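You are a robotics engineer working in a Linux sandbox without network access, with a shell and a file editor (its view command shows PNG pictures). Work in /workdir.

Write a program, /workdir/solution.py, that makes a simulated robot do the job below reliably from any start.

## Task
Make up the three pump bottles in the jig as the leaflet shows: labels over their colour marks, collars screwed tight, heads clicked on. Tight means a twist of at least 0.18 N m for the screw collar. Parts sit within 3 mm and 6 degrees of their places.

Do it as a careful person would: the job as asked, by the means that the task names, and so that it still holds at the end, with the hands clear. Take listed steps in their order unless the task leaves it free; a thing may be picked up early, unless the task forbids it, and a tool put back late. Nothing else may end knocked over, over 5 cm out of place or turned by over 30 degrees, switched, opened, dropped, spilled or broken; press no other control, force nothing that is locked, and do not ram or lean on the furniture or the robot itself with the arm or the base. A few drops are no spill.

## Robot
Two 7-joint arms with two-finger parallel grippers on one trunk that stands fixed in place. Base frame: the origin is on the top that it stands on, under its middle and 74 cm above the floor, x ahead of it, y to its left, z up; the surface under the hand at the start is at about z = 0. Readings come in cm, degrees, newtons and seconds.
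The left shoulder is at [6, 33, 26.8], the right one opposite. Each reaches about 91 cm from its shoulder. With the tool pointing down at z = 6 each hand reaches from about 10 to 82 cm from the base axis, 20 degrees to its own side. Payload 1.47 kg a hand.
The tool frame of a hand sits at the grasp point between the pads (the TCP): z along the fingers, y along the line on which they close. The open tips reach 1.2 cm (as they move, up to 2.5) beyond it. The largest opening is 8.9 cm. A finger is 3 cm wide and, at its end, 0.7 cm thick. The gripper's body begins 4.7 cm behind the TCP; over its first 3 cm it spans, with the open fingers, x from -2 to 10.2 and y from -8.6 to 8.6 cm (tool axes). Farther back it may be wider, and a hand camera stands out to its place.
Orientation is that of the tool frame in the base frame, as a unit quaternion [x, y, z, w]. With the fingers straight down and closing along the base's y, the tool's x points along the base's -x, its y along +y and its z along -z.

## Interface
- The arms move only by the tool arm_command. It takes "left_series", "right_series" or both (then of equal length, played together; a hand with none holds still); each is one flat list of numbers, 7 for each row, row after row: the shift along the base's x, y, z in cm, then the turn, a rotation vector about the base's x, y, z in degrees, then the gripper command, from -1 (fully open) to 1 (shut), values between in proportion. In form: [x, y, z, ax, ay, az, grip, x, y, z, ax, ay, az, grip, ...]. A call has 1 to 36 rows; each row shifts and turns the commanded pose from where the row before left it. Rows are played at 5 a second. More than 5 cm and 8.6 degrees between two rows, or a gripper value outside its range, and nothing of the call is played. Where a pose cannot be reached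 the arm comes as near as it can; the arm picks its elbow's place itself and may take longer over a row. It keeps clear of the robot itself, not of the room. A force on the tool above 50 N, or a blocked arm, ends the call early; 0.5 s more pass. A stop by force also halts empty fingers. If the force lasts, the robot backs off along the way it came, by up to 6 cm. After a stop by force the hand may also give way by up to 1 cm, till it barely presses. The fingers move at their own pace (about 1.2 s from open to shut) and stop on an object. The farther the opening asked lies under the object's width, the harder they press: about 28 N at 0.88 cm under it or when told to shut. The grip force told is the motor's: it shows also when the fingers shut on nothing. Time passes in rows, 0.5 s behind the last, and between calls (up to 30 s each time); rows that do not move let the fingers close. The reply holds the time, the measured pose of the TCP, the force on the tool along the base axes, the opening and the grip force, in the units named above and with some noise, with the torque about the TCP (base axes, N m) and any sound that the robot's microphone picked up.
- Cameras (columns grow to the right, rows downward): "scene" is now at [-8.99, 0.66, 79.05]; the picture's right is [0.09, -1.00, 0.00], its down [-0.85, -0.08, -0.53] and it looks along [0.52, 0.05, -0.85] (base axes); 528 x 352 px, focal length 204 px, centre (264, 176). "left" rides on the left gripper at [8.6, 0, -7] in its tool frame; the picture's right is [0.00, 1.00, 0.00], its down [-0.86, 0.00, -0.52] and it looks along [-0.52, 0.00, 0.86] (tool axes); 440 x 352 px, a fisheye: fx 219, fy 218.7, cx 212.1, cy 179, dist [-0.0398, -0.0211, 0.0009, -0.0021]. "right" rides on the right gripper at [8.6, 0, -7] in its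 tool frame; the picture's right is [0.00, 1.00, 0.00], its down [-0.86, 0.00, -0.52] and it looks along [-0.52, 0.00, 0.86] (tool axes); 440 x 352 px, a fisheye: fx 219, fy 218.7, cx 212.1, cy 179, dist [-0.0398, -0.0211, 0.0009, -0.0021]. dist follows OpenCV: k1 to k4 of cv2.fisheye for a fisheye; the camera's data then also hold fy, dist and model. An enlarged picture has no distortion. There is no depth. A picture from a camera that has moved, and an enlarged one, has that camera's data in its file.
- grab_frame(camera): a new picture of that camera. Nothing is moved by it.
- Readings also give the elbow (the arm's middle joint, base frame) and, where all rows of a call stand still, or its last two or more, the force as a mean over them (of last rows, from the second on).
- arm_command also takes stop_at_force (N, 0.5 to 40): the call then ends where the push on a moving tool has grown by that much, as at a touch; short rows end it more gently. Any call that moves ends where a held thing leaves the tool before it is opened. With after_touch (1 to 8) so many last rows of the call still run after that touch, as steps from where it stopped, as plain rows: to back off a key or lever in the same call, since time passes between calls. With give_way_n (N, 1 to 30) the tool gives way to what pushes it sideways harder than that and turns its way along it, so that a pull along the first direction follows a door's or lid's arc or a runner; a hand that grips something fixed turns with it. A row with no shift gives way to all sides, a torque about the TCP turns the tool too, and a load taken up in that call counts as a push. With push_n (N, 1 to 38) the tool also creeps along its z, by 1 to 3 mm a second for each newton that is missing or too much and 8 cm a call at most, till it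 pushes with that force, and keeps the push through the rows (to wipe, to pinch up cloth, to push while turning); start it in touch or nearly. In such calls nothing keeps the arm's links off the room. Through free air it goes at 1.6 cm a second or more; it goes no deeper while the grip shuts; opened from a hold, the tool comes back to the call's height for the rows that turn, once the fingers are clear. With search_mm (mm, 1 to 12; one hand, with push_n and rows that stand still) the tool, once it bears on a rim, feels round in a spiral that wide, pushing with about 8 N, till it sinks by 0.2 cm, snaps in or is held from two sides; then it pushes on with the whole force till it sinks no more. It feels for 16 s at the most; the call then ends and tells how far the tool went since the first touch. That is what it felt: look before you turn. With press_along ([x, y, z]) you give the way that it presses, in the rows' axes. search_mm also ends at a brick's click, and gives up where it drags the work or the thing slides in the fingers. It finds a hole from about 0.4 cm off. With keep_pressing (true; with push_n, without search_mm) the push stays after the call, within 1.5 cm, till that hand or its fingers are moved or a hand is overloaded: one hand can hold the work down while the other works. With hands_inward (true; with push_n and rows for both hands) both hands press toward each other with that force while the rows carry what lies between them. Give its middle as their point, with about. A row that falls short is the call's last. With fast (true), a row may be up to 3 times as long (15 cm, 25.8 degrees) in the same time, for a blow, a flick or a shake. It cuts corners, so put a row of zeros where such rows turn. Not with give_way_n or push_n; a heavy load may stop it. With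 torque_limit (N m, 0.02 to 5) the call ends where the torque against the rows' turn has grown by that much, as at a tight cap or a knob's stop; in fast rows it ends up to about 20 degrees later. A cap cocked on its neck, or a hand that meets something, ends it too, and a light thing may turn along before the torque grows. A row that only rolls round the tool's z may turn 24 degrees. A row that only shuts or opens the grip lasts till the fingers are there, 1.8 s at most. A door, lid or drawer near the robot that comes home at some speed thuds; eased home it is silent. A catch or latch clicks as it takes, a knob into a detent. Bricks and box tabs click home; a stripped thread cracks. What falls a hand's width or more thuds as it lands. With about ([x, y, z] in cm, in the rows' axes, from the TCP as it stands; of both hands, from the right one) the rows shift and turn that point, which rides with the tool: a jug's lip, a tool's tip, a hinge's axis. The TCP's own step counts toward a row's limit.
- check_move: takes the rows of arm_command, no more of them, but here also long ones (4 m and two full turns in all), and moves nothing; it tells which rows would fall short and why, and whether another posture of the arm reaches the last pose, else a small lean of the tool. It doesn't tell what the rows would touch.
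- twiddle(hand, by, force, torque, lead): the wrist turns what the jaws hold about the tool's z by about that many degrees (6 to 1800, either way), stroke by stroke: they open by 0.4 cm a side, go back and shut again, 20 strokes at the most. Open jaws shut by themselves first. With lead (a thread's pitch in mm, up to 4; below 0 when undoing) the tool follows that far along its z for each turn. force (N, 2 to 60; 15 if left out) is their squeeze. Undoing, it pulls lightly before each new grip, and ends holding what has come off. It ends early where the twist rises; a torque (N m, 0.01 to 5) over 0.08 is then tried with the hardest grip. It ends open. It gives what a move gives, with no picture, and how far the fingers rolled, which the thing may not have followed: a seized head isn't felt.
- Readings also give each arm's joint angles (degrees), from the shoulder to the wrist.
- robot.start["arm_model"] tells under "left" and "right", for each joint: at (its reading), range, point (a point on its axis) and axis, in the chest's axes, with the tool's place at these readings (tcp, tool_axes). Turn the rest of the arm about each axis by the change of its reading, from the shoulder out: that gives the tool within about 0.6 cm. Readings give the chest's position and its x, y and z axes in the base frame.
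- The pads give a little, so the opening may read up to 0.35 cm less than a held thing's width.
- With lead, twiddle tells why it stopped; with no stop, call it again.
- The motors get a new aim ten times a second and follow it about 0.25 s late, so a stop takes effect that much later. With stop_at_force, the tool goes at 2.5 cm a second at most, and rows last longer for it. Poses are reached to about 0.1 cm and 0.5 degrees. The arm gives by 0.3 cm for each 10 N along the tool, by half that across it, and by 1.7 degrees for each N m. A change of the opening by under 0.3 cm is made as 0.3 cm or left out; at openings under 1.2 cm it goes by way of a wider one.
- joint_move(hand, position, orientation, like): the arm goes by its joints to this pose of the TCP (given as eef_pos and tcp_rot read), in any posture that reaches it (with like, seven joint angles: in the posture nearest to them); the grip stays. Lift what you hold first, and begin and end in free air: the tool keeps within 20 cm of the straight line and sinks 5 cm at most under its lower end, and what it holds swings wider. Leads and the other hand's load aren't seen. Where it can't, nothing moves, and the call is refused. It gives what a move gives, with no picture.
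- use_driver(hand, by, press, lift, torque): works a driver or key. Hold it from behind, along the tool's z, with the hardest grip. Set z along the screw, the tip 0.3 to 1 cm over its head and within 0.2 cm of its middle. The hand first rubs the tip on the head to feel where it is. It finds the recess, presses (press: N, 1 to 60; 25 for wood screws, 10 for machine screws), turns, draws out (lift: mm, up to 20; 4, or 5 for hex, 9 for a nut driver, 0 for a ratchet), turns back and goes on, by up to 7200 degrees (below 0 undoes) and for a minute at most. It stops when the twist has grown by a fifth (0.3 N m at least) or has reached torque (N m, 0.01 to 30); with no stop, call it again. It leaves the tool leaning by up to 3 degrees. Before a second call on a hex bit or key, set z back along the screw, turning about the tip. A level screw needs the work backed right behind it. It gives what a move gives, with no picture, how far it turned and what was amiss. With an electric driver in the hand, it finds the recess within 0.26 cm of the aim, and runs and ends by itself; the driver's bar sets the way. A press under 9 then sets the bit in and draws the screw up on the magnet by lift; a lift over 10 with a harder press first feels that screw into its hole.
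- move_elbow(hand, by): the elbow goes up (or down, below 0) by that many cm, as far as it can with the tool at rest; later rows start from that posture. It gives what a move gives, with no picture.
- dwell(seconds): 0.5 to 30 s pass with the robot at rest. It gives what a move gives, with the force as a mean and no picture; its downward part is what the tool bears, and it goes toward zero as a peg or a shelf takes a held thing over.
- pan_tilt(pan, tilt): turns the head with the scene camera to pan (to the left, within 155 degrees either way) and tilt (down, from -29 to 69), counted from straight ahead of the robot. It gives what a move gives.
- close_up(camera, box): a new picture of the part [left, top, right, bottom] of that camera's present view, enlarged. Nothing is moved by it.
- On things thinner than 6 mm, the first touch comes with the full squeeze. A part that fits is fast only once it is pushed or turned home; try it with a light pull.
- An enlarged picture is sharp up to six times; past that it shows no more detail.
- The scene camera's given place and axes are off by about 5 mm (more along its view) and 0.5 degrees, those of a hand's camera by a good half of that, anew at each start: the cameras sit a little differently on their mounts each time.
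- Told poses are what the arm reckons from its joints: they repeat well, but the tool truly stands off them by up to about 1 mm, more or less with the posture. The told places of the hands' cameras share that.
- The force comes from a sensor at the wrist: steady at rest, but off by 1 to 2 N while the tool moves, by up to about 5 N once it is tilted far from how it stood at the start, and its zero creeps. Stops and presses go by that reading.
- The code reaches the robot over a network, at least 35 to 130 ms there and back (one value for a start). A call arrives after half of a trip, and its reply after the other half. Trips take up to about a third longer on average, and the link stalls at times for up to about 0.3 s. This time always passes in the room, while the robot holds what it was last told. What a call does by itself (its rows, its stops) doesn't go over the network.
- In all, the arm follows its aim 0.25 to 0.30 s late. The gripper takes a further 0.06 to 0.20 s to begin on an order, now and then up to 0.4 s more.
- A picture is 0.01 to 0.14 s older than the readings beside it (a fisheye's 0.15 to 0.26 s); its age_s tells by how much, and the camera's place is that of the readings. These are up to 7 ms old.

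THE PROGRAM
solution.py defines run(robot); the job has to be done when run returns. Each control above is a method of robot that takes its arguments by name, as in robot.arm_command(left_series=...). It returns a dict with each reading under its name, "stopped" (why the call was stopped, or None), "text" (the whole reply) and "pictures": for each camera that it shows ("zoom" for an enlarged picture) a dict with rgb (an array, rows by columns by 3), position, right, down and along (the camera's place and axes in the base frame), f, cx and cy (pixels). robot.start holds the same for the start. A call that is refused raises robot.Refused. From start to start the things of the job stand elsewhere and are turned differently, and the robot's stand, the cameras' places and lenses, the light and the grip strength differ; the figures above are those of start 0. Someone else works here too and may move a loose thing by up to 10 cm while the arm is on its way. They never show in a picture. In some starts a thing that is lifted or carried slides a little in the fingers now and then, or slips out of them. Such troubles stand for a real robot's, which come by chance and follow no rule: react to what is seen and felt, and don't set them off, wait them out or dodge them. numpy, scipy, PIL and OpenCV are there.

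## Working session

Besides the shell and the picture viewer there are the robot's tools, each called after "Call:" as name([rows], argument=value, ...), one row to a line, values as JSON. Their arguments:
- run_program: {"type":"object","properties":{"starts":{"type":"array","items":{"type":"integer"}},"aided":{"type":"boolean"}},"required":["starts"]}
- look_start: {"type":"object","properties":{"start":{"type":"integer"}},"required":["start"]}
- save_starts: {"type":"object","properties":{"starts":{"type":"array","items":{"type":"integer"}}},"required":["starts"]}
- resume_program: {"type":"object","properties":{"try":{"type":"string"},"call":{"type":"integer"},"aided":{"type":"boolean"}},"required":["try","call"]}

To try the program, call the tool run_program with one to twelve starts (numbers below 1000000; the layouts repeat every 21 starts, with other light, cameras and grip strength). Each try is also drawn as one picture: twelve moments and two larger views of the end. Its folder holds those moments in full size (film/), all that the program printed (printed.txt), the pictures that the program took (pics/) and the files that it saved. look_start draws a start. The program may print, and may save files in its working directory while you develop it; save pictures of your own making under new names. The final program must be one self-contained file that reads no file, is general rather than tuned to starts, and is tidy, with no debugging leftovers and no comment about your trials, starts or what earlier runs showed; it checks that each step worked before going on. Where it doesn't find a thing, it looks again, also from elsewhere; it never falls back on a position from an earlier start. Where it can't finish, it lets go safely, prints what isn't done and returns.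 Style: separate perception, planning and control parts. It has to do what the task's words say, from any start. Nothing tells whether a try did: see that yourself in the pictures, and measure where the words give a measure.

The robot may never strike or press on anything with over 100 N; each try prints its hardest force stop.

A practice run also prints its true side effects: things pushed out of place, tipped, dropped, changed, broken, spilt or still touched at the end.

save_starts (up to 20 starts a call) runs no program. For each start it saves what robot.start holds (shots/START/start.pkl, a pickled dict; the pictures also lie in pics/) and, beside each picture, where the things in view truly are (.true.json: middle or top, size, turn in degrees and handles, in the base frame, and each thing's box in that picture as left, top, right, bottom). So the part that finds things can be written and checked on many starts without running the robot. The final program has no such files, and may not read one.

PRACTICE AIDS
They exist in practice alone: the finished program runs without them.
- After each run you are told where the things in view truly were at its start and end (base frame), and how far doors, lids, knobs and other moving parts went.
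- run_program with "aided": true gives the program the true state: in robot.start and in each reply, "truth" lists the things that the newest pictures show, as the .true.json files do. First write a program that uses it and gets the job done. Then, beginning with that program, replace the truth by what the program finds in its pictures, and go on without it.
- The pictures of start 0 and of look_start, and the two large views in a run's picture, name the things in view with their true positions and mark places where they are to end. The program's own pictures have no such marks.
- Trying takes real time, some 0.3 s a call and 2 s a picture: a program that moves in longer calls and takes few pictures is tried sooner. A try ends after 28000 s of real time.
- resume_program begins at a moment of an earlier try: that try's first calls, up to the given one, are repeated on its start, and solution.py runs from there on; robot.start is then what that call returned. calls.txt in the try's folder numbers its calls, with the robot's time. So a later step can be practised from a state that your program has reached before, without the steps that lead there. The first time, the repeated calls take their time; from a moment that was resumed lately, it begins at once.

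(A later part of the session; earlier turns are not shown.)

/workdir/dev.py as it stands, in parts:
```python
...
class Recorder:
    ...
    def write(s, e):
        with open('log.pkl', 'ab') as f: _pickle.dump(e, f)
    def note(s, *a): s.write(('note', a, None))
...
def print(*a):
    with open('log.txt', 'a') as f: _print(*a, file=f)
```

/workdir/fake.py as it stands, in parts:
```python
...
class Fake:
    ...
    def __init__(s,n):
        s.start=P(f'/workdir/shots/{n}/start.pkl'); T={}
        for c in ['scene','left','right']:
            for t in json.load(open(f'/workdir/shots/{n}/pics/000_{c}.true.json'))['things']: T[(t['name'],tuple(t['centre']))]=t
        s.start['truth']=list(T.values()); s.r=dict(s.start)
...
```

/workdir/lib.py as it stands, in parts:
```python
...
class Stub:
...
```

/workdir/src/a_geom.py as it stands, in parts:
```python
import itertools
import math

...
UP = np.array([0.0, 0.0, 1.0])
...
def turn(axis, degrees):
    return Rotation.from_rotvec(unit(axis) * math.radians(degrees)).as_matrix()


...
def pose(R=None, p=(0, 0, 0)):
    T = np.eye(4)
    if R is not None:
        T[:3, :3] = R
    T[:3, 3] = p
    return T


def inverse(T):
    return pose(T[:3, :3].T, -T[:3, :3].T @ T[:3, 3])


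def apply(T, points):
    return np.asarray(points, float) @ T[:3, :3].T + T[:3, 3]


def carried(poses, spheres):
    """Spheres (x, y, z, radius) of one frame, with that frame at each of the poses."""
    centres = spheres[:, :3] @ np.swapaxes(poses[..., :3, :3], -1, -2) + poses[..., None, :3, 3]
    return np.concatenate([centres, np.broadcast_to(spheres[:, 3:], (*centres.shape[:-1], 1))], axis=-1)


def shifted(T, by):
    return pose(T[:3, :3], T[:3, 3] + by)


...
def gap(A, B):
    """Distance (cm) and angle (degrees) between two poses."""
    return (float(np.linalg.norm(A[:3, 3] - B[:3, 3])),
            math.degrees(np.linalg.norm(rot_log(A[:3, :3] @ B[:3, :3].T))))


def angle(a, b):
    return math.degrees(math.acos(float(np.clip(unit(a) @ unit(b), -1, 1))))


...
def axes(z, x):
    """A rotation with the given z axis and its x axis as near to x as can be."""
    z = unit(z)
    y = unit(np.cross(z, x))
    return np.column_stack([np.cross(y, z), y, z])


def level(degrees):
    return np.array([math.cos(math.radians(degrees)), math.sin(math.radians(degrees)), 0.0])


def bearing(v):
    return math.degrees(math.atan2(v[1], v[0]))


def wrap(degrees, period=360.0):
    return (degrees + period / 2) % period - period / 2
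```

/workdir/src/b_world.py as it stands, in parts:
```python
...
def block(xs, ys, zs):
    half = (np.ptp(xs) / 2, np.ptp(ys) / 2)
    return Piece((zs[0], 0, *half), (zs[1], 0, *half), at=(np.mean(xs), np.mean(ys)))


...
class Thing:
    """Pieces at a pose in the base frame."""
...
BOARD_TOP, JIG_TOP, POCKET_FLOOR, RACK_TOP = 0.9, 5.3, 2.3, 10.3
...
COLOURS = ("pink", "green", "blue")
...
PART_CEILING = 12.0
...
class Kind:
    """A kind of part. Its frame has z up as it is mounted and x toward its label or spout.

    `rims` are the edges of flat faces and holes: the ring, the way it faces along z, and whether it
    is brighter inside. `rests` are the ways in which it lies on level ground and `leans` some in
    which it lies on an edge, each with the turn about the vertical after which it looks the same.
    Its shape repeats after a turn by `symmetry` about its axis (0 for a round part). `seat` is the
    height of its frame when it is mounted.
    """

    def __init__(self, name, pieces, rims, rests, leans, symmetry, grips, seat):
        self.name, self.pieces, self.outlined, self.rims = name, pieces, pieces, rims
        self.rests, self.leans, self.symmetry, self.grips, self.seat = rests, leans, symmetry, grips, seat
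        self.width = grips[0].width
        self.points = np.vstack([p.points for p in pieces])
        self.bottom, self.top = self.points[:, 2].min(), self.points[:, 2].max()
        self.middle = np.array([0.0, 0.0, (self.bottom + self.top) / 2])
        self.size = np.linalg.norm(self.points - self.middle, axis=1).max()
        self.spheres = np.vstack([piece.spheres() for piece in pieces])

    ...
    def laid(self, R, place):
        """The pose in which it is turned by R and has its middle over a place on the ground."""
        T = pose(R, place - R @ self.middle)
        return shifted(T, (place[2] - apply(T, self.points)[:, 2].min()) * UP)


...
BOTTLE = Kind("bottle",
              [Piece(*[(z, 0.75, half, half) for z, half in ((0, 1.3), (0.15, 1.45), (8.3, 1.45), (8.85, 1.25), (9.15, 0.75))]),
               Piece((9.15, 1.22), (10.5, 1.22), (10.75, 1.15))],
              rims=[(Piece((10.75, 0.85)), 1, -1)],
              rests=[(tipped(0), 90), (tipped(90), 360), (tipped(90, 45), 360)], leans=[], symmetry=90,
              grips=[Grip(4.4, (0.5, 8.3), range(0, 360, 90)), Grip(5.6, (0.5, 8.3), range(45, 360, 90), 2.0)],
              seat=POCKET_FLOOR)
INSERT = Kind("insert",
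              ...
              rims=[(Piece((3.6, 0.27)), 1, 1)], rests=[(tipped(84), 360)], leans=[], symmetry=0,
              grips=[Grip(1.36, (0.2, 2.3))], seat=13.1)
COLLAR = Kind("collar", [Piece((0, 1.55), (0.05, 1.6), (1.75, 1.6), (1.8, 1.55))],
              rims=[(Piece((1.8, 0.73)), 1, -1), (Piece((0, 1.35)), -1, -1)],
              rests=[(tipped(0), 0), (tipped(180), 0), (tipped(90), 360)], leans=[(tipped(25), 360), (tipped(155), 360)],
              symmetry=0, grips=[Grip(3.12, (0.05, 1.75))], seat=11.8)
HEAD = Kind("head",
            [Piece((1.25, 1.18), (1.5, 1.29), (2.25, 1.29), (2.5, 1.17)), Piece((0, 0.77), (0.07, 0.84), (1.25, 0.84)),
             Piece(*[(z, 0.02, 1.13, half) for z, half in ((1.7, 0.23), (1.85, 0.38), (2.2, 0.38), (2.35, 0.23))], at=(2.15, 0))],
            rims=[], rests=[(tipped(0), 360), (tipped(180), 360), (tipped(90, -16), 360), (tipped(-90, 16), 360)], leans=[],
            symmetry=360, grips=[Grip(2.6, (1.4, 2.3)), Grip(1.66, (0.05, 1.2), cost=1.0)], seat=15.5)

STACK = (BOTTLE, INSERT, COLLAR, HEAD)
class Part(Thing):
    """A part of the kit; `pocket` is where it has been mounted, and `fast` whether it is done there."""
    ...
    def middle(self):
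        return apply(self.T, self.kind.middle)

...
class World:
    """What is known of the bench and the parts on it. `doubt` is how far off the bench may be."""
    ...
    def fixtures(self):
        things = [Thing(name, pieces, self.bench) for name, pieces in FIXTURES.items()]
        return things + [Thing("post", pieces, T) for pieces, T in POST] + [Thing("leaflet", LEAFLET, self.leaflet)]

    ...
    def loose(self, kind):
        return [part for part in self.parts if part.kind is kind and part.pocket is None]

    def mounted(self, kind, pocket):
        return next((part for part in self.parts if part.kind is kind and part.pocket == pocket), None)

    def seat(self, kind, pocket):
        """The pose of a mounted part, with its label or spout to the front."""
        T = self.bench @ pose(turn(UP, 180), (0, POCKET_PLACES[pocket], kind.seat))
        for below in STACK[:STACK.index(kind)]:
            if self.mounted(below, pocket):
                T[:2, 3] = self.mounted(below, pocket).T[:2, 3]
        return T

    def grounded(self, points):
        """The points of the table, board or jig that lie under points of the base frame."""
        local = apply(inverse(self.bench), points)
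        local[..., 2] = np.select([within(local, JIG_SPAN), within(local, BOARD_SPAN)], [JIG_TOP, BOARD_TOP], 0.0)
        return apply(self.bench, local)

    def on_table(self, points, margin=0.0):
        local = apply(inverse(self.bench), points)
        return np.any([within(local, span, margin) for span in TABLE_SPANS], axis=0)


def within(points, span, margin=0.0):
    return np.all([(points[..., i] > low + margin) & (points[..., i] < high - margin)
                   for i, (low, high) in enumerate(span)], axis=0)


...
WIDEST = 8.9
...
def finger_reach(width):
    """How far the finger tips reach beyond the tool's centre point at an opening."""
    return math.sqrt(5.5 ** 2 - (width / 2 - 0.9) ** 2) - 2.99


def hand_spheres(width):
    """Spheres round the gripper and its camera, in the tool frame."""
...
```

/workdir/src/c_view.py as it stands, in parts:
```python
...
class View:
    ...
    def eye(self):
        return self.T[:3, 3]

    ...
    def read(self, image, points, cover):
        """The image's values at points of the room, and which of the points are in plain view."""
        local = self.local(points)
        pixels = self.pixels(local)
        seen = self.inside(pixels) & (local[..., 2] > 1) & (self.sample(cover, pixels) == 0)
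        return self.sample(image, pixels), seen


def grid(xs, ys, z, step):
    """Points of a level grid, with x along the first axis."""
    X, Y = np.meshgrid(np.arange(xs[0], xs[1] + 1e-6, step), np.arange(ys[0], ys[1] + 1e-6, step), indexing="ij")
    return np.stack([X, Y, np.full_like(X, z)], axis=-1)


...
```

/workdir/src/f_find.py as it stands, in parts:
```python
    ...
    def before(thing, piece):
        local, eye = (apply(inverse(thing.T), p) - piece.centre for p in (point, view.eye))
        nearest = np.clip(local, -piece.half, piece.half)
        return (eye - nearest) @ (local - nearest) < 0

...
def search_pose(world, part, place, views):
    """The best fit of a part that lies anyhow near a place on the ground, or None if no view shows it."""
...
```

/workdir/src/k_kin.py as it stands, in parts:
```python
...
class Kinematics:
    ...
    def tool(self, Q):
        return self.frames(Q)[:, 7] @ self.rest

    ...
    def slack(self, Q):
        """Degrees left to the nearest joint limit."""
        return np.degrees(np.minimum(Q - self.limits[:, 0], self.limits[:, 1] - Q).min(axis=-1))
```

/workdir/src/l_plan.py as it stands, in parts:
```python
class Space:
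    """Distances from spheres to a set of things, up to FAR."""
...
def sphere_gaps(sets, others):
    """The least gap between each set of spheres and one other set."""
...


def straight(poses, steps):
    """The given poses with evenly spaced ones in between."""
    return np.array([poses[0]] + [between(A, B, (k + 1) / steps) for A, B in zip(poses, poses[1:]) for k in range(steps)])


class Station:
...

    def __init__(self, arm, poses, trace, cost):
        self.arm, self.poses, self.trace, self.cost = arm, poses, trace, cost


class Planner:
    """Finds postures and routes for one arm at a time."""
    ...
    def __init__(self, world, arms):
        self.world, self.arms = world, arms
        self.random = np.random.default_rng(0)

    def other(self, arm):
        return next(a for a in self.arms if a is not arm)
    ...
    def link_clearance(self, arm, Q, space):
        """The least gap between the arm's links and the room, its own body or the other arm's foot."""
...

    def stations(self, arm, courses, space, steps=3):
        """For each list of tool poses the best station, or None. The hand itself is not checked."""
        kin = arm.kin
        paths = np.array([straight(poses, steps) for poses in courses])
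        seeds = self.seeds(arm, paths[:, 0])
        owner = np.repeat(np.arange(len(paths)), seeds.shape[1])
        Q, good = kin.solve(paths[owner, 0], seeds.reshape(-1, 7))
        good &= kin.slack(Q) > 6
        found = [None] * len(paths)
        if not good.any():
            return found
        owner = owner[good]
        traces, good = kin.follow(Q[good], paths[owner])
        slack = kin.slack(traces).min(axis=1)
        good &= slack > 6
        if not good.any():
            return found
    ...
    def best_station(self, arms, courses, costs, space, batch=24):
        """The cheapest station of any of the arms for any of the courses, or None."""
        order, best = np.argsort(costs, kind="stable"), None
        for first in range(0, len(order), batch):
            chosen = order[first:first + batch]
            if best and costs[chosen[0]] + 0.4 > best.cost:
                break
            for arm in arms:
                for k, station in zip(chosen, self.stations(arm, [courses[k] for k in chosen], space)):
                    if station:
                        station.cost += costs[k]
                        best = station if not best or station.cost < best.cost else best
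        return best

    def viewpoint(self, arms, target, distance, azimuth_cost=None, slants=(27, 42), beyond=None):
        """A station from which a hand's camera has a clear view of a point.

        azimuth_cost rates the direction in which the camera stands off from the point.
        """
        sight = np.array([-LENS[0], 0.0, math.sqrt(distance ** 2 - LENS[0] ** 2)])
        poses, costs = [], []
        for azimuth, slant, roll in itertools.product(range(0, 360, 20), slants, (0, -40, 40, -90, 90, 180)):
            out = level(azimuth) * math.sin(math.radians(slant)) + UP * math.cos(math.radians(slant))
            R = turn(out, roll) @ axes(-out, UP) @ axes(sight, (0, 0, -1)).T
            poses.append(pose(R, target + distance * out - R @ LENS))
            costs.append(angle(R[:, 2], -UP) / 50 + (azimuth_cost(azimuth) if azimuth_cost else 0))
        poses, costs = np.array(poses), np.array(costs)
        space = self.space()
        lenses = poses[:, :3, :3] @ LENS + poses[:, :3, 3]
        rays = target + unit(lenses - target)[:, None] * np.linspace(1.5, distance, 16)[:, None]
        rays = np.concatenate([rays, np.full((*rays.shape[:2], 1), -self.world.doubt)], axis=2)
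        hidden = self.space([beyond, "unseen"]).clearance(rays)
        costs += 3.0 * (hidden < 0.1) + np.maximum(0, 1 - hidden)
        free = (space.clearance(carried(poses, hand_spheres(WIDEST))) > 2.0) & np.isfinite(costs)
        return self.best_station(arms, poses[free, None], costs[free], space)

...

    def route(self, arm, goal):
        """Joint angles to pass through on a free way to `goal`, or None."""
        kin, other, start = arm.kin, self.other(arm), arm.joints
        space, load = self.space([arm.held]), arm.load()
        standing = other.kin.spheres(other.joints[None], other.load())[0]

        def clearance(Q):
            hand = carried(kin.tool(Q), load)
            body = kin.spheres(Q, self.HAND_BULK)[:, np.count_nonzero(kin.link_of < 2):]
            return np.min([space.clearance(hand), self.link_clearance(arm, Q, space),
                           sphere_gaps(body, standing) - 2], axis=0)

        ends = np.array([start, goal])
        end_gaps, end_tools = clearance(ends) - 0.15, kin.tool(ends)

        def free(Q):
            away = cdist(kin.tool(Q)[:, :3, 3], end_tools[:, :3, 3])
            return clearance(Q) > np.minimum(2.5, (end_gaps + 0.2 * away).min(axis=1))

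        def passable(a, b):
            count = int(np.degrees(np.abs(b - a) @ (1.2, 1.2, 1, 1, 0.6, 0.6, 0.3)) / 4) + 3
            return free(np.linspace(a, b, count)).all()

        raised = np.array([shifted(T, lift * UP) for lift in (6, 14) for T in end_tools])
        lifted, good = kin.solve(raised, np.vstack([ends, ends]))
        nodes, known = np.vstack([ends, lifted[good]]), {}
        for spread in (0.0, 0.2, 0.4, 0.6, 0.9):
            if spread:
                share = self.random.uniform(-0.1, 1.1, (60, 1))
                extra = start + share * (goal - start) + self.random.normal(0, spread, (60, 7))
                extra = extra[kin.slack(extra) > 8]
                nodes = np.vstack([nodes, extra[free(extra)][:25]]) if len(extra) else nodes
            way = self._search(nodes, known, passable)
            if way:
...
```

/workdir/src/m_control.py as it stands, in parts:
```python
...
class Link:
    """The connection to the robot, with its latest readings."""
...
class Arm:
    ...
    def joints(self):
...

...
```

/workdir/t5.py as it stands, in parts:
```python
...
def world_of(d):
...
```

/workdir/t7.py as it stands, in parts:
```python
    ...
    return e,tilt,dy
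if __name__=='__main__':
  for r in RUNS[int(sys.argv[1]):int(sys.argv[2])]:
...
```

```bash
cd /workdir; python3 - <<'EOF'
s=open('src/l_plan.py').read()
s=s.replace('''        self.random = np.random.default_rng(0)
''','''        self.random = np.random.default_rng(0)
        self.unreached = {arm: np.full((1, 7), np.inf) for arm in arms}
''')
s=s.replace('''        good &= kin.slack(Q) > 6
        found''','''        good &= (kin.slack(Q) > 6) & (cdist(Q, self.unreached[arm], "chebyshev").min(axis=1) > 0.3)
        found''')
s=s.replace('''    def __init__(self, arm, poses, trace, cost):
        self.arm, self.poses, self.trace, self.cost = arm, poses, trace, cost
''','''    def __init__(self, arm, poses, trace, cost):
        self.arm, self.poses, self.trace, self.cost = arm, poses, trace, cost
        self.choice = None
''')
s=s.replace('''        """The cheapest station of any of the arms for any of the courses, or None."""''','''        """The cheapest station of any of the arms for any of the courses (its `choice`), or None."""''')
s=s.replace('''                        station.cost += costs[k]
''','''                        station.cost, station.choice = station.cost + costs[k], k
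''')
s=s.replace('''        costs += 3.0 * (hidden < 0.1) + np.maximum(0, 1 - hidden)
        free = (space.clearance(carried(poses, hand_spheres(WIDEST))) > 2.0) & np.isfinite(costs)
''','''        hands = carried(poses, hand_spheres(WIDEST))
        costs += 3.0 * (hidden < 0.1) + np.maximum(0, 1 - hidden) + np.maximum(0, PART_CEILING - lowest(hands)) / 4
        free = space.clearance(hands) > 2.0
''')
s=s.replace('''def straight(poses, steps):''','''def lowest(spheres):
    return (spheres[..., 2] - spheres[..., 3]).min(axis=-1)


def straight(poses, steps):''')
a=s.index('    def route(self, arm, goal):'); b=s.index('        def passable(a, b):')
s=s[:a]+'''    def route(self, arm, goal):
        """Joint angles to pass through on a free way to `goal`, if possible above all loose parts; or None."""
        route = self._route(arm, goal, PART_CEILING) or self._route(arm, goal, 0.0)
        if route is None:
            self.unreached[arm] = np.vstack([self.unreached[arm], goal])
        return route

    def _route(self, arm, goal, floor):
        kin, other, start = arm.kin, self.other(arm), arm.joints
        space, load = self.space([arm.held]), arm.load()
        standing = other.kin.spheres(other.joints[None], other.load())[0]

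        def clearance(Q):
            hand = carried(kin.tool(Q), load)
            body = kin.spheres(Q, self.HAND_BULK)[:, np.count_nonzero(kin.link_of < 2):]
            gaps = [space.clearance(hand), self.link_clearance(arm, Q, space), sphere_gaps(body, standing) - 2]
            return np.column_stack([np.min(gaps, axis=0), lowest(hand) - floor + 2.5])

        ends = np.array([start, goal])
        end_gaps, end_tools = clearance(ends) - 0.15, kin.tool(ends)

        def free(Q):
            away = cdist(kin.tool(Q)[:, :3, 3], end_tools[:, :3, 3])
            return (clearance(Q) > np.minimum(2.5, (end_gaps + 0.2 * away[..., None]).min(axis=1))).all(axis=1)

'''+s[b:]
open('src/l_plan.py','w').write(s)
EOF
cat > src/l_reach.py <<'EOF'


class Hold:
    """A way to hold a part: the tool's pose in the part's frame, and the openings on it and before."""

    def __init__(self, tool, width, opening, cost):
        self.tool, self.width, self.opening, self.cost = tool, width, opening, cost


class Goal:
    """A pose in which a part is let go: over a pocket, or on the ground to be grasped anew."""

    def __init__(self, T, cost=0.0, pocket=None):
        self.T, self.cost, self.pocket = T, cost, pocket


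@functools.cache
def hand_room(width, opening):
    """Spheres round the room that a hand needs to close from one opening to another."""
    spheres = hand_spheres(opening)
    spheres[:, 3] += 0.4 * (spheres[:, 2] < -2.5)
    closed = hand_spheres(width)
    return np.vstack([spheres, closed[closed[:, 2] > finger_reach(width) - 1]])


@functools.cache
def ways_to_hold(kind, grip):
    """Tool poses in a part's frame that bring the pads onto a grip: poses, pitches, costs and groups.

    Pitch 0 is from the part's top; the poses of one group differ only by small shifts.
    """
    (low, high), reach = grip.heights, finger_reach(grip.width)
    line = np.outer(np.linspace(low, high, 25), UP)
    rolls = np.array([pose(turn(UP, roll)) for roll in grip.rolls])
    centres = (high - 1.5, (low + high) / 2) if high - low > 3 else ((low + high) / 2,)
    pitches = (0, 180, *(sign * pitch for pitch in (12, 25, 35, 45, 60, 75, 90, 105, 110, 116, 125, 150) for sign in (1, -1)))
    rows = []
    for group, pitch in enumerate(pitches):
        R = turn((0, 1, 0), 180 + pitch)
        for centre, bite, side in itertools.product(centres, (0.3, 0.55, 0.8, 1.1, 1.4), (0, -0.5, 0.5, -0.8, 0.8, -1.05, 1.05, -1.3, 1.3)):
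            T = pose(R, centre * UP + R @ (side, 0, bite - reach))
            on_pad = within(apply(inverse(T), line)[:, ::2], ((-1.35, 1.35), (reach - 4, reach - 0.15)))
            touch = on_pad.mean() * (high - low)
            if touch > 0.45:
                cost = grip.cost + 2 * (1 - min(touch / min(high - low, 2.5), 1)) + 0.4 * abs(side) + 0.3 * abs(min(bite, 0.8) - 0.8)
                rows += [(roll @ T, pitch, cost, group * len(rolls) + k) for k, roll in enumerate(rolls)]
    return tuple(map(np.array, zip(*rows)))


def raised(T, spheres, least):
    """A pose lifted till the spheres that ride with it are above all loose parts."""
    return shifted(T, max(least, PART_CEILING + 1 - lowest(carried(T, spheres))) * UP)


def drawn_back(T, distance):
    return shifted(T, -distance * T[:3, 2])


class Handling:
    """Chooses how a part is grasped and where it is put."""

    GROUND = ("table", "board")
    LEAST_GAP = 0.14

    def __init__(self, planner):
        self.planner, self.world = planner, planner.world

    def seats(self, part, pockets):
        """The goals that mount a part over one of the pockets."""
        kind, goals = part.kind, []
        yaws = (0,) if kind is BOTTLE else range(-180, 180, 15)
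        for pocket, yaw, fall in itertools.product(pockets, yaws, (0, 0.6, 1.2) if kind is COLLAR else (0,)):
            T = shifted(self.world.seat(kind, pocket) @ pose(turn(UP, yaw)), (kind.perch + fall) * UP)
            goals.append(Goal(T, 3 * fall + (1 + abs(yaw) / 200 if kind is HEAD and yaw else 0), pocket))
        return sorted(goals, key=lambda goal: goal.cost)

    def free_spots(self, part, R, count=8):
        """The goals that lay a part, turned by R and any yaw, on roomy level ground near the jig."""
        world, around = self.world, np.array([level(a) for a in range(0, 360, 45)])
        places = world.grounded(apply(world.bench, grid((-26, 14), (-36, 52), 0, 2.0).reshape(-1, 3)))
        radius = np.linalg.norm((part.kind.points - part.kind.middle) @ R[:2].T, axis=1).max() + 1
        even = np.ptp(world.grounded(places[:, None] + radius * around)[..., 2], axis=1) < 0.1
        places = places[even & (places[:, 2] < BOARD_TOP + 1) & world.on_table(places, 8)]
        probes = np.column_stack([places + UP, np.full(len(places), radius + 1.5)])[:, None]
        room = self.planner.space([part, *self.GROUND]).clearance(probes)
        costs = np.where(room > 0, np.linalg.norm(places - world.bench[:3, 3], axis=1) / 30 - room / 2.5, np.inf)
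        goals = []
        while len(goals) < 12 * count and np.isfinite(costs).any():
            best = np.argmin(costs)
            goals += [Goal(part.kind.laid(turn(UP, yaw) @ R, places[best]), costs[best] + 2) for yaw in range(0, 360, 30)]
            costs[np.linalg.norm(places - places[best], axis=1) < 7] = np.inf
        return goals

    def _support(self, kind, goal):
        """The things right under a goal."""
        if goal.pocket is None:
            height = apply(goal.T, kind.points)[:, 2].min()
            return [Thing("ground", [block((-30, 30), (-30, 30), (height - 9, height))], pose(None, goal.T[:3, 3] * (1, 1, 0)))]
        stack = [part for part in self.world.parts if part.pocket == goal.pocket and part.kind is not kind]
        return stack + [thing for thing in self.world.fixtures() if thing.name == "jig"] * (kind is BOTTLE)

    def holds(self, part, goals, steepest):
        """The holds that leave the hand room at the part and over the goals, the best first."""
        kind, planner, best = part.kind, self.planner, {}
        highest = max(goals[:200], key=lambda goal: goal.T[2, 3] if goal.pocket is not None else 0)
        own, support = Space([Thing(kind.name, kind.pieces, pose())]), Space(self._support(kind, highest))
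        ground = Space([thing for thing in self.world.fixtures() if thing.name in self.GROUND])
        others = planner.space([part, *self.GROUND])
        for grip, spare in itertools.product(kind.grips, (1.8, 0.9)):
            tools, pitches, costs, groups = ways_to_hold(kind, grip)
            at_part, at_goal = part.T @ tools, highest.T @ tools
            keep = np.flatnonzero((np.abs(pitches) <= steepest) & (at_part[:, 2, 2] < -0.22)
                                  & (np.abs(at_part[:, 2, 1]) < 0.62) & (at_goal[:, 2, 2] < 0.6))
            room = hand_room(grip.width, grip.width + spare)
            for space, poses, spheres, least in ((ground, at_part, room, self.LEAST_GAP),
                                                 (support, at_goal, hand_room(grip.width, grip.width + 0.9), self.LEAST_GAP),
                                                 (own, tools, hand_room(grip.width + 0.5, grip.width + spare), 0.2),
                                                 (others, at_part, room, self.LEAST_GAP)):
                keep = keep[space.clearance(carried(poses[keep], spheres)) > least] if len(keep) else keep
            if not len(keep):
                continue
            hands = carried(at_part[keep], room)
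            total = (costs[keep] + 0.6 * (spare < 1) + np.abs(pitches[keep]) / 60 + 2.5 * np.abs(at_part[keep, 2, 1])
                     + np.degrees(np.arccos(-at_part[keep, 2, 2].clip(-1, 1))) / 50
                     + 2 * np.maximum(0, 1 - others.clearance(hands)) + 3 * np.maximum(0, 0.35 - ground.clearance(hands)))
            for k, cost in zip(keep, total):
                if (grip, groups[k]) not in best or cost < best[grip, groups[k]].cost:
                    best[grip, groups[k]] = Hold(tools[k], grip.width, grip.width + spare, cost)
        return sorted(best.values(), key=lambda hold: hold.cost)

    @staticmethod
    def _clear_of(part, hold):
        """How far the tool has to draw back to have its finger tips clear of the part."""
        return min(finger_reach(hold.width) - apply(inverse(hold.tool), part.kind.points)[:, 2].min() + 1.2, 7.0)

    def pick_course(self, part, hold):
        """Tool poses above the part, just before it, on it, and with it lifted."""
        hand, grasp = hand_room(hold.width, hold.opening), part.T @ hold.tool
        ready = drawn_back(grasp, self._clear_of(part, hold))
        load = np.vstack([hand, carried(inverse(hold.tool), part.kind.spheres)])
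        return [raised(ready, hand, 1), ready, grasp, raised(grasp, load, 4)]

    def put_course(self, part, hold, goal):
        """Tool poses above the goal, on it, clear of the part, and lifted away."""
        hand, release = hand_room(hold.width, hold.width + 0.9), goal.T @ hold.tool
        clear = drawn_back(release, self._clear_of(part, hold))
        load = np.vstack([hand, carried(inverse(hold.tool), part.kind.spheres)])
        return [raised(release, load, 4 if goal.pocket is None else part.kind.hover), release, clear, raised(clear, hand, 2)]

    @staticmethod
    def _gaps(courses, spheres, space):
        """The least gap of the spheres along each course."""
        courses = np.array(courses)
        halfway = courses[:, 1:].copy()
        halfway[..., :3, 3] = (courses[:, 1:, :3, 3] + courses[:, :-1, :3, 3]) / 2
        return space.clearance(carried(np.concatenate([courses, halfway], axis=1), spheres)).min(axis=1)

    def put_station(self, arm, part, hold, goals):
        """The best station to put a held part at one of the goals, and that goal; or None."""
        planner, hand = self.planner, hand_room(hold.width, hold.width + 0.9)
        space = planner.space([part])
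        courses = np.array([self.put_course(part, hold, goal) for goal in goals])
        free = np.flatnonzero(self._gaps(courses, hand, space) > self.LEAST_GAP - 0.04)
        if not len(free):
            return None
        bulk = hand[hand[:, 2] < -2.5]
        costs = np.array([goals[k].cost for k in free]) + np.maximum(0, 1.5 - self._gaps(courses[free], bulk, space))
        station = planner.best_station([arm], courses[free], costs, space)
        return station and (station, goals[free[station.choice]])

    def pick_station(self, part, goals, steepest=180, arms=None):
        """The best station to grasp a part such that it can be put at one of the goals, and the hold; or None."""
        planner, space = self.planner, self.planner.space([part])
        holds, best, tries = self.holds(part, goals, steepest) if goals else [], None, 0
        for first in range(0, min(len(holds), 240), 24):
            batch = [(hold, self.pick_course(part, hold)) for hold in holds[first:first + 24]]
            batch = [(hold, course) for hold, course in batch
                     if self._gaps([course], hand_room(hold.width, hold.opening), space)[0] > self.LEAST_GAP]
            options = [(hold, station) for arm in arms or planner.arms if batch
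                       for (hold, _), station in zip(batch, planner.stations(arm, [c for _, c in batch], space)) if station]
            for hold, station in sorted(options, key=lambda option: option[0].cost + option[1].cost):
                station.cost += hold.cost
                tries += 1 + 5 * bool(best)
                if tries > 60 or best and station.cost + goals[0].cost + 0.5 > best[0].cost:
                    break
                put = self.put_station(station.arm, part, hold, goals)
                if put and (not best or station.cost + put[0].cost < best[0].cost):
                    station.cost += put[0].cost
                    best = (station, hold)
            if best or tries > 60:
                break
        return best

    def overhead_station(self, part, height, yaws, rolls, opening):
        """The best station to work straight down on a mounted part, with the tool rolled to and fro."""
        courses = []
        for yaw in yaws:
            T = pose(axes(-UP, level(yaw)), np.append(part.T[:2, 3], height))
            turned = [pose(turn(UP, roll) @ T[:3, :3], T[:3, 3]) for roll in rolls]
            courses.append([shifted(T, 7 * UP), T, *turned, shifted([T, *turned][-1], 7 * UP)])
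        space = self.planner.space([p for p in self.world.parts if p.pocket == part.pocket])
        hand = hand_room(opening, opening)
        gaps = np.array([space.clearance(carried(straight(course, 3), hand)).min() for course in courses])
        free = np.flatnonzero(gaps > self.LEAST_GAP)
        return self.planner.best_station(self.planner.arms, [courses[k] for k in free], np.maximum(0, 2 - gaps[free]), space)
EOF
python3 - <<'EOF'
s=open('/workdir/src/a_geom.py').read()
s=s.replace("import itertools\n","import functools\nimport itertools\n")
open('/workdir/src/a_geom.py','w').write(s)
s=open('/workdir/src/b_world.py').read()
s=s.replace('''`seat` is the
    height of its frame when it is mounted.
    """

    def __init__(self, name, pieces, rims, rests, leans, symmetry, grips, seat):''','''`seat` is the
    height of its frame when it is mounted. Above that, it perches at `perch` till it is made fast,
    clears what it goes onto at `entry`, and is lined up with that at `hover`.
    """

    def __init__(self, name, pieces, rims, rests, leans, symmetry, grips, seat, perch, entry, hover):''')
s=s.replace('''        self.rests, self.leans, self.symmetry, self.grips, self.seat = rests, leans, symmetry, grips, seat
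''','''        self.rests, self.leans, self.symmetry, self.grips = rests, leans, symmetry, grips
        self.seat, self.perch, self.entry, self.hover = seat, perch, entry, hover
''')
s=s.replace("seat=POCKET_FLOOR)","seat=POCKET_FLOOR, perch=0.0, entry=3.0, hover=6.0)")
s=s.replace("seat=13.1)","seat=13.1, perch=0.0, entry=8.8, hover=11.0)")
s=s.replace("seat=11.8)","seat=11.8, perch=0.7, entry=4.9, hover=8.0)")
s=s.replace("seat=15.5)","seat=15.5, perch=0.45, entry=1.2, hover=5.0)")
open('/workdir/src/b_world.py','w').write(s)
EOF
cat > t11.py <<'EOF'
# planning dry run on true poses taken from the survey datasets
from t7 import *
import os
def worlds():
    if os.path.exists('v/worlds.pkl'): return P('v/worlds.pkl')
    out={}
    for r in RUNS:
        d=load(r); W=world_of(d); L=[]
        for p in d.parts:
            T=p.T
            if p.true['tilt']:
                Z=[v for v in d.sel('part') if np.linalg.norm(v.note[2][:2]-p.middle[:2])<.1]
                T=search_pose(W,p,W.grounded(np.array(p.true['centre'],float)),Z).T
            L.append((p.kind.name,p.colour,T))
        out[int(r[9:])]=(W.bench,W.leaflet,L)
    pickle.dump(out,open('v/worlds.pkl','wb')); return out
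K={k.name:k for k in STACK}
def setup(n):
    b,l,L=worlds()[n]; W=World(b,l); W.doubt=0; W.surveyed=True; W.marks=COLOURS
    W.parts=[Part(K[k],T,c) for k,c,T in L]
    link=Link(Stub(P(f'shots/{n}/start.pkl'))); arms=[Arm(link,h) for h in('left','right')]
    pl=Planner(W,arms); return W,pl,Handling(pl)
def desc(part,st,hold,put):
    g=st.poses[2]; r=put[0].poses[1]
    return '%s cost %.1f hold %.1f w%.1f/%.1f pitch %.0f tilt %.0f tip %s | put %.1f pocket %s tilt %.0f az %.0f yaw %.0f'%(st.arm.name[0],st.cost,hold.cost,hold.width,hold.opening,angle(hold.tool[:3,2],-UP),angle(g[:3,2],-UP),apply(hold.tool,(0,0,finger_reach(hold.width))),put[0].cost,put[1].pocket,angle(r[:3,2],-UP),bearing(r[:3,2]),wrap(bearing(put[1].T[:3,0])-180))
if __name__=='__main__':
  for n in map(int,sys.argv[1:]):
    W,pl,H=setup(n); tt=0
    for kind in STACK:
        for part in sorted(W.loose(kind),key=lambda p:-p.tilt):
            t0=time.process_time(); where='%d %s t%.0f %s'%(n,part.name,part.tilt,(part.middle-W.bench[:3,3])[:2].round())
            if kind is BOTTLE and part.tilt>30:
                goals=H.free_spots(part,np.eye(3)); r=H.pick_station(part,goals)
                if not r: print(where,'NO STAGE'); part.T=goals[0].T
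                else: put=H.put_station(r[0].arm,part,r[1],goals); print(where,'stage',desc(part,*r,put),(put[1].T[:3,3]-W.bench[:3,3]).round(),'%.1fs'%(time.process_time()-t0)); part.T=put[1].T
            pockets=[k for k in range(3) if not W.mounted(kind,k) and (kind is not BOTTLE or W.marks[k]==part.colour)]
            t0=time.process_time(); goals=H.seats(part,pockets); r=H.pick_station(part,goals)
            k=pockets[0]
            if not r: print(where,'NO PLAN %.1fs'%(time.process_time()-t0))
            else:
                put=H.put_station(r[0].arm,part,r[1],goals); k=put[1].pocket
                if r[0].cost>4 or part.tilt>5 or angle(r[1].tool[:3,2],-UP)>1: print(where,desc(part,*r,put),'%.1fs'%(time.process_time()-t0))
            tt+=time.process_time()-t0
            part.T=W.seat(kind,k); part.pocket=k
            if kind is COLLAR:
                s=H.overhead_station(part,14.9,range(0,360,15),(125,0,-125,0),4.7)
                if not s or s.cost>4.5: print(where,'screw',s and s.cost)
    print(n,'cpu %.0f'%tt)
EOF
python3 t11.py 0 4 13 18
```

```text
0 collar t32 [  5. -38.] l cost 3.8 hold 2.8 w3.1/4.9 pitch 60 tilt 28 tip [-0.   -1.    1.53] | put 0.4 pocket 0 tilt 60 az -105 yaw 165 3.5s
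0 collar t32 [  5. -38.] screw None
0 collar t0 [ -4. -20.] screw None
0 collar t0 [-14. -18.] screw None
0 cpu 56
4 green bottle t90 [11. 45.] stage l cost 3.4 hold 1.7 w4.4/6.2 pitch 45 tilt 45 tip [-0.   -0.78  6.02] | put 1.4 pocket None tilt 45 az 120 yaw 30 [-22.  14.  -0.] 1.2s
4 collar t25 [ 14. -25.] r cost 2.9 hold 1.7 w3.1/4.9 pitch 12 tilt 13 tip [0.   0.43 0.5 ] | put 0.4 pocket 0 tilt 12 az -180 yaw 90 2.8s
4 collar t25 [ 14. -25.] screw None
4 collar t23 [ -3. -38.] r cost 3.9 hold 2.4 w3.1/4.9 pitch 45 tilt 23 tip [-0.34 -1.26  1.08] | put 0.5 pocket 2 tilt 45 az -75 yaw -150 3.3s
4 collar t23 [ -3. -38.] screw None
4 collar t0 [-13.  -9.] screw None
4 head t180 [-23.  -0.] NO PLAN 1.6s
4 head t0 [ -0. -27.] l cost 1.1 hold 0.4 w2.6/4.4 pitch 12 tilt 12 tip [-0.14 -0.08  1.07] | put 0.3 pocket 2 tilt 12 az 30 yaw 0 6.2s
4 cpu 49
13 pink bottle t90 [20. 29.] NO STAGE
13 collar t0 [10.  7.] screw None
13 collar t0 [ 10. -12.] screw None
13 collar t0 [-13.  -0.] screw None
13 head t180 [ -6. -41.] NO PLAN 2.6s
13 head t0 [-12. -30.] l cost 2.1 hold 0.7 w2.6/4.4 pitch 12 tilt 12 tip [-0.11 -0.03  1.31] | put 0.5 pocket 1 tilt 12 az 15 yaw -0 6.7s
13 cpu 52
18 collar t0 [12. 11.] screw None
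18 collar t0 [ -4. -35.] screw None
18 collar t0 [-10. -16.] screw None
18 head t90 [  6. -38.] l cost 9.2 hold 3.2 w2.6/4.4 pitch 105 tilt 20 tip [ 0.08 -0.14  2.41] | put 2.9 pocket 2 tilt 105 az 15 yaw -105 1.9s
18 cpu 50
```

```bash
cd /workdir; python3 - <<'EOF'
s=open('src/l_plan.py').read()
s=s.replace('''    def stations(self, arm, courses, space, steps=3):
        """For each list of tool poses the best station, or None. The hand itself is not checked."""
        kin = arm.kin
''','''    def stations(self, arm, courses, space):
        """For each list of tool poses the best station, or None. The hand itself is not checked."""
        kin = arm.kin
        steps = 3 + int(max([gap(A, B)[1] for A, B in zip(courses[0], courses[0][1:])], default=0) / 20)
''')
open('src/l_plan.py','w').write(s)
EOF
cat > t12.py <<'EOF'
from t11 import *
def why(n,sel,stage=False):
    W,pl,H=setup(n); part=sel(W)
    for kind in STACK[:STACK.index(part.kind)]:
        for k,p in enumerate(W.loose(kind)): p.T=W.seat(kind,k); p.pocket=k
    print(n,part.name,'at',part.middle,'axis',part.T[:3,2],'x',part.T[:3,0])
    goals=H.free_spots(part,np.eye(3)) if stage else H.seats(part,[0,1,2])
    holds=H.holds(part,goals,180); print(len(holds),'holds'); space=pl.space([part])
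    for h in holds[:int(sys.argv[1])]:
        c=H.pick_course(part,h); g=H._gaps([c],hand_room(h.width,h.opening),space)[0]
        S=[pl.stations(a,[c],space)[0] for a in pl.arms]; S0=[pl.stations(a,[c],Space([]))[0] for a in pl.arms]
        Pt=[s and H.put_station(s.arm,part,h,goals) for s in S]
        print(' %.1f w%.1f/%.1f pitch %.0f tilt %.0f az %.0f gap %.2f'%(h.cost,h.width,h.opening,angle(h.tool[:3,2],-UP),angle(c[2][:3,2],-UP),bearing(c[2][:3,2]),g),[s and round(s.cost,1) for s in S],[s and round(s.cost,1) for s in S0],[p and round(p[0].cost,1) for p in Pt])
if __name__=='__main__':
    why(0,lambda W:max(W.loose(COLLAR),key=lambda p:p.tilt))
    why(4,lambda W:max(W.loose(HEAD),key=lambda p:p.tilt))
    why(13,lambda W:max(W.loose(HEAD),key=lambda p:p.tilt))
    why(13,lambda W:max(W.loose(BOTTLE),key=lambda p:p.tilt),True)
EOF
python3 t12.py 12
```

```text
0 collar at [ 43.65 -33.15   1.57] axis [-0.01 -0.52  0.85] x [1.   0.04 0.03]
47 holds
 2.1 w3.1/4.9 pitch 35 tilt 4 az -58 gap 0.22 [None, None] [None, np.float64(0.6)] [None, None]
 2.4 w3.1/4.9 pitch 45 tilt 14 az -80 gap 0.27 [np.float64(2.0), None] [np.float64(2.0), np.float64(0.6)] [np.float64(0.4), None]
 2.4 w3.1/4.9 pitch 45 tilt 18 az -42 gap 0.31 [np.float64(1.4), None] [np.float64(1.4), np.float64(1.1)] [np.float64(0.4), None]
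 2.5 w3.1/4.9 pitch 45 tilt 21 az -153 gap 0.33 [None, None] [None, np.float64(0.5)] [None, None]
 2.6 w3.1/4.9 pitch 45 tilt 15 az -123 gap 0.19 [None, None] [None, np.float64(0.5)] [None, None]
 2.7 w3.1/4.9 pitch 35 tilt 15 az -179 gap 0.22 [None, None] [None, np.float64(0.5)] [None, None]
 2.8 w3.1/4.9 pitch 35 tilt 7 az -157 gap 0.27 [None, None] [None, np.float64(0.5)] [None, None]
 2.8 w3.1/4.9 pitch 60 tilt 28 az -84 gap 0.34 [np.float64(0.8), np.float64(1.1)] [np.float64(0.8), np.float64(0.6)] [np.float64(0.5), np.float64(0.5)]
 2.8 w3.1/4.9 pitch 60 tilt 28 az -84 gap 0.34 [np.float64(0.6), np.float64(1.3)] [np.float64(0.6), np.float64(0.8)] [np.float64(0.4), np.float64(0.6)]
 2.9 w3.1/4.9 pitch 35 tilt 11 az -11 gap 0.39 [None, None] [None, np.float64(1.0)] [None, None]
 3.1 w3.1/4.9 pitch 60 tilt 29 az -111 gap 0.44 [np.float64(0.5), np.float64(1.2)] [np.float64(0.5), np.float64(0.7)] [np.float64(0.4), np.float64(0.6)]
 3.1 w3.1/4.9 pitch 60 tilt 29 az -111 gap 0.44 [np.float64(0.8), np.float64(1.1)] [np.float64(0.8), np.float64(0.5)] [np.float64(0.5), np.float64(0.5)]
4 head at [16.45 -5.56  1.17] axis [ 0. -0. -1.] x [-0.72  0.69 -0.  ]
0 holds
13 head at [ 33.29 -46.19   1.28] axis [-0. -0. -1.] x [-0.33 -0.94  0.  ]
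0 holds
13 pink bottle at [59.27 23.41  2.18] axis [ 0.98 -0.18  0.  ] x [ 0.18  0.98 -0.  ]
0 holds
```

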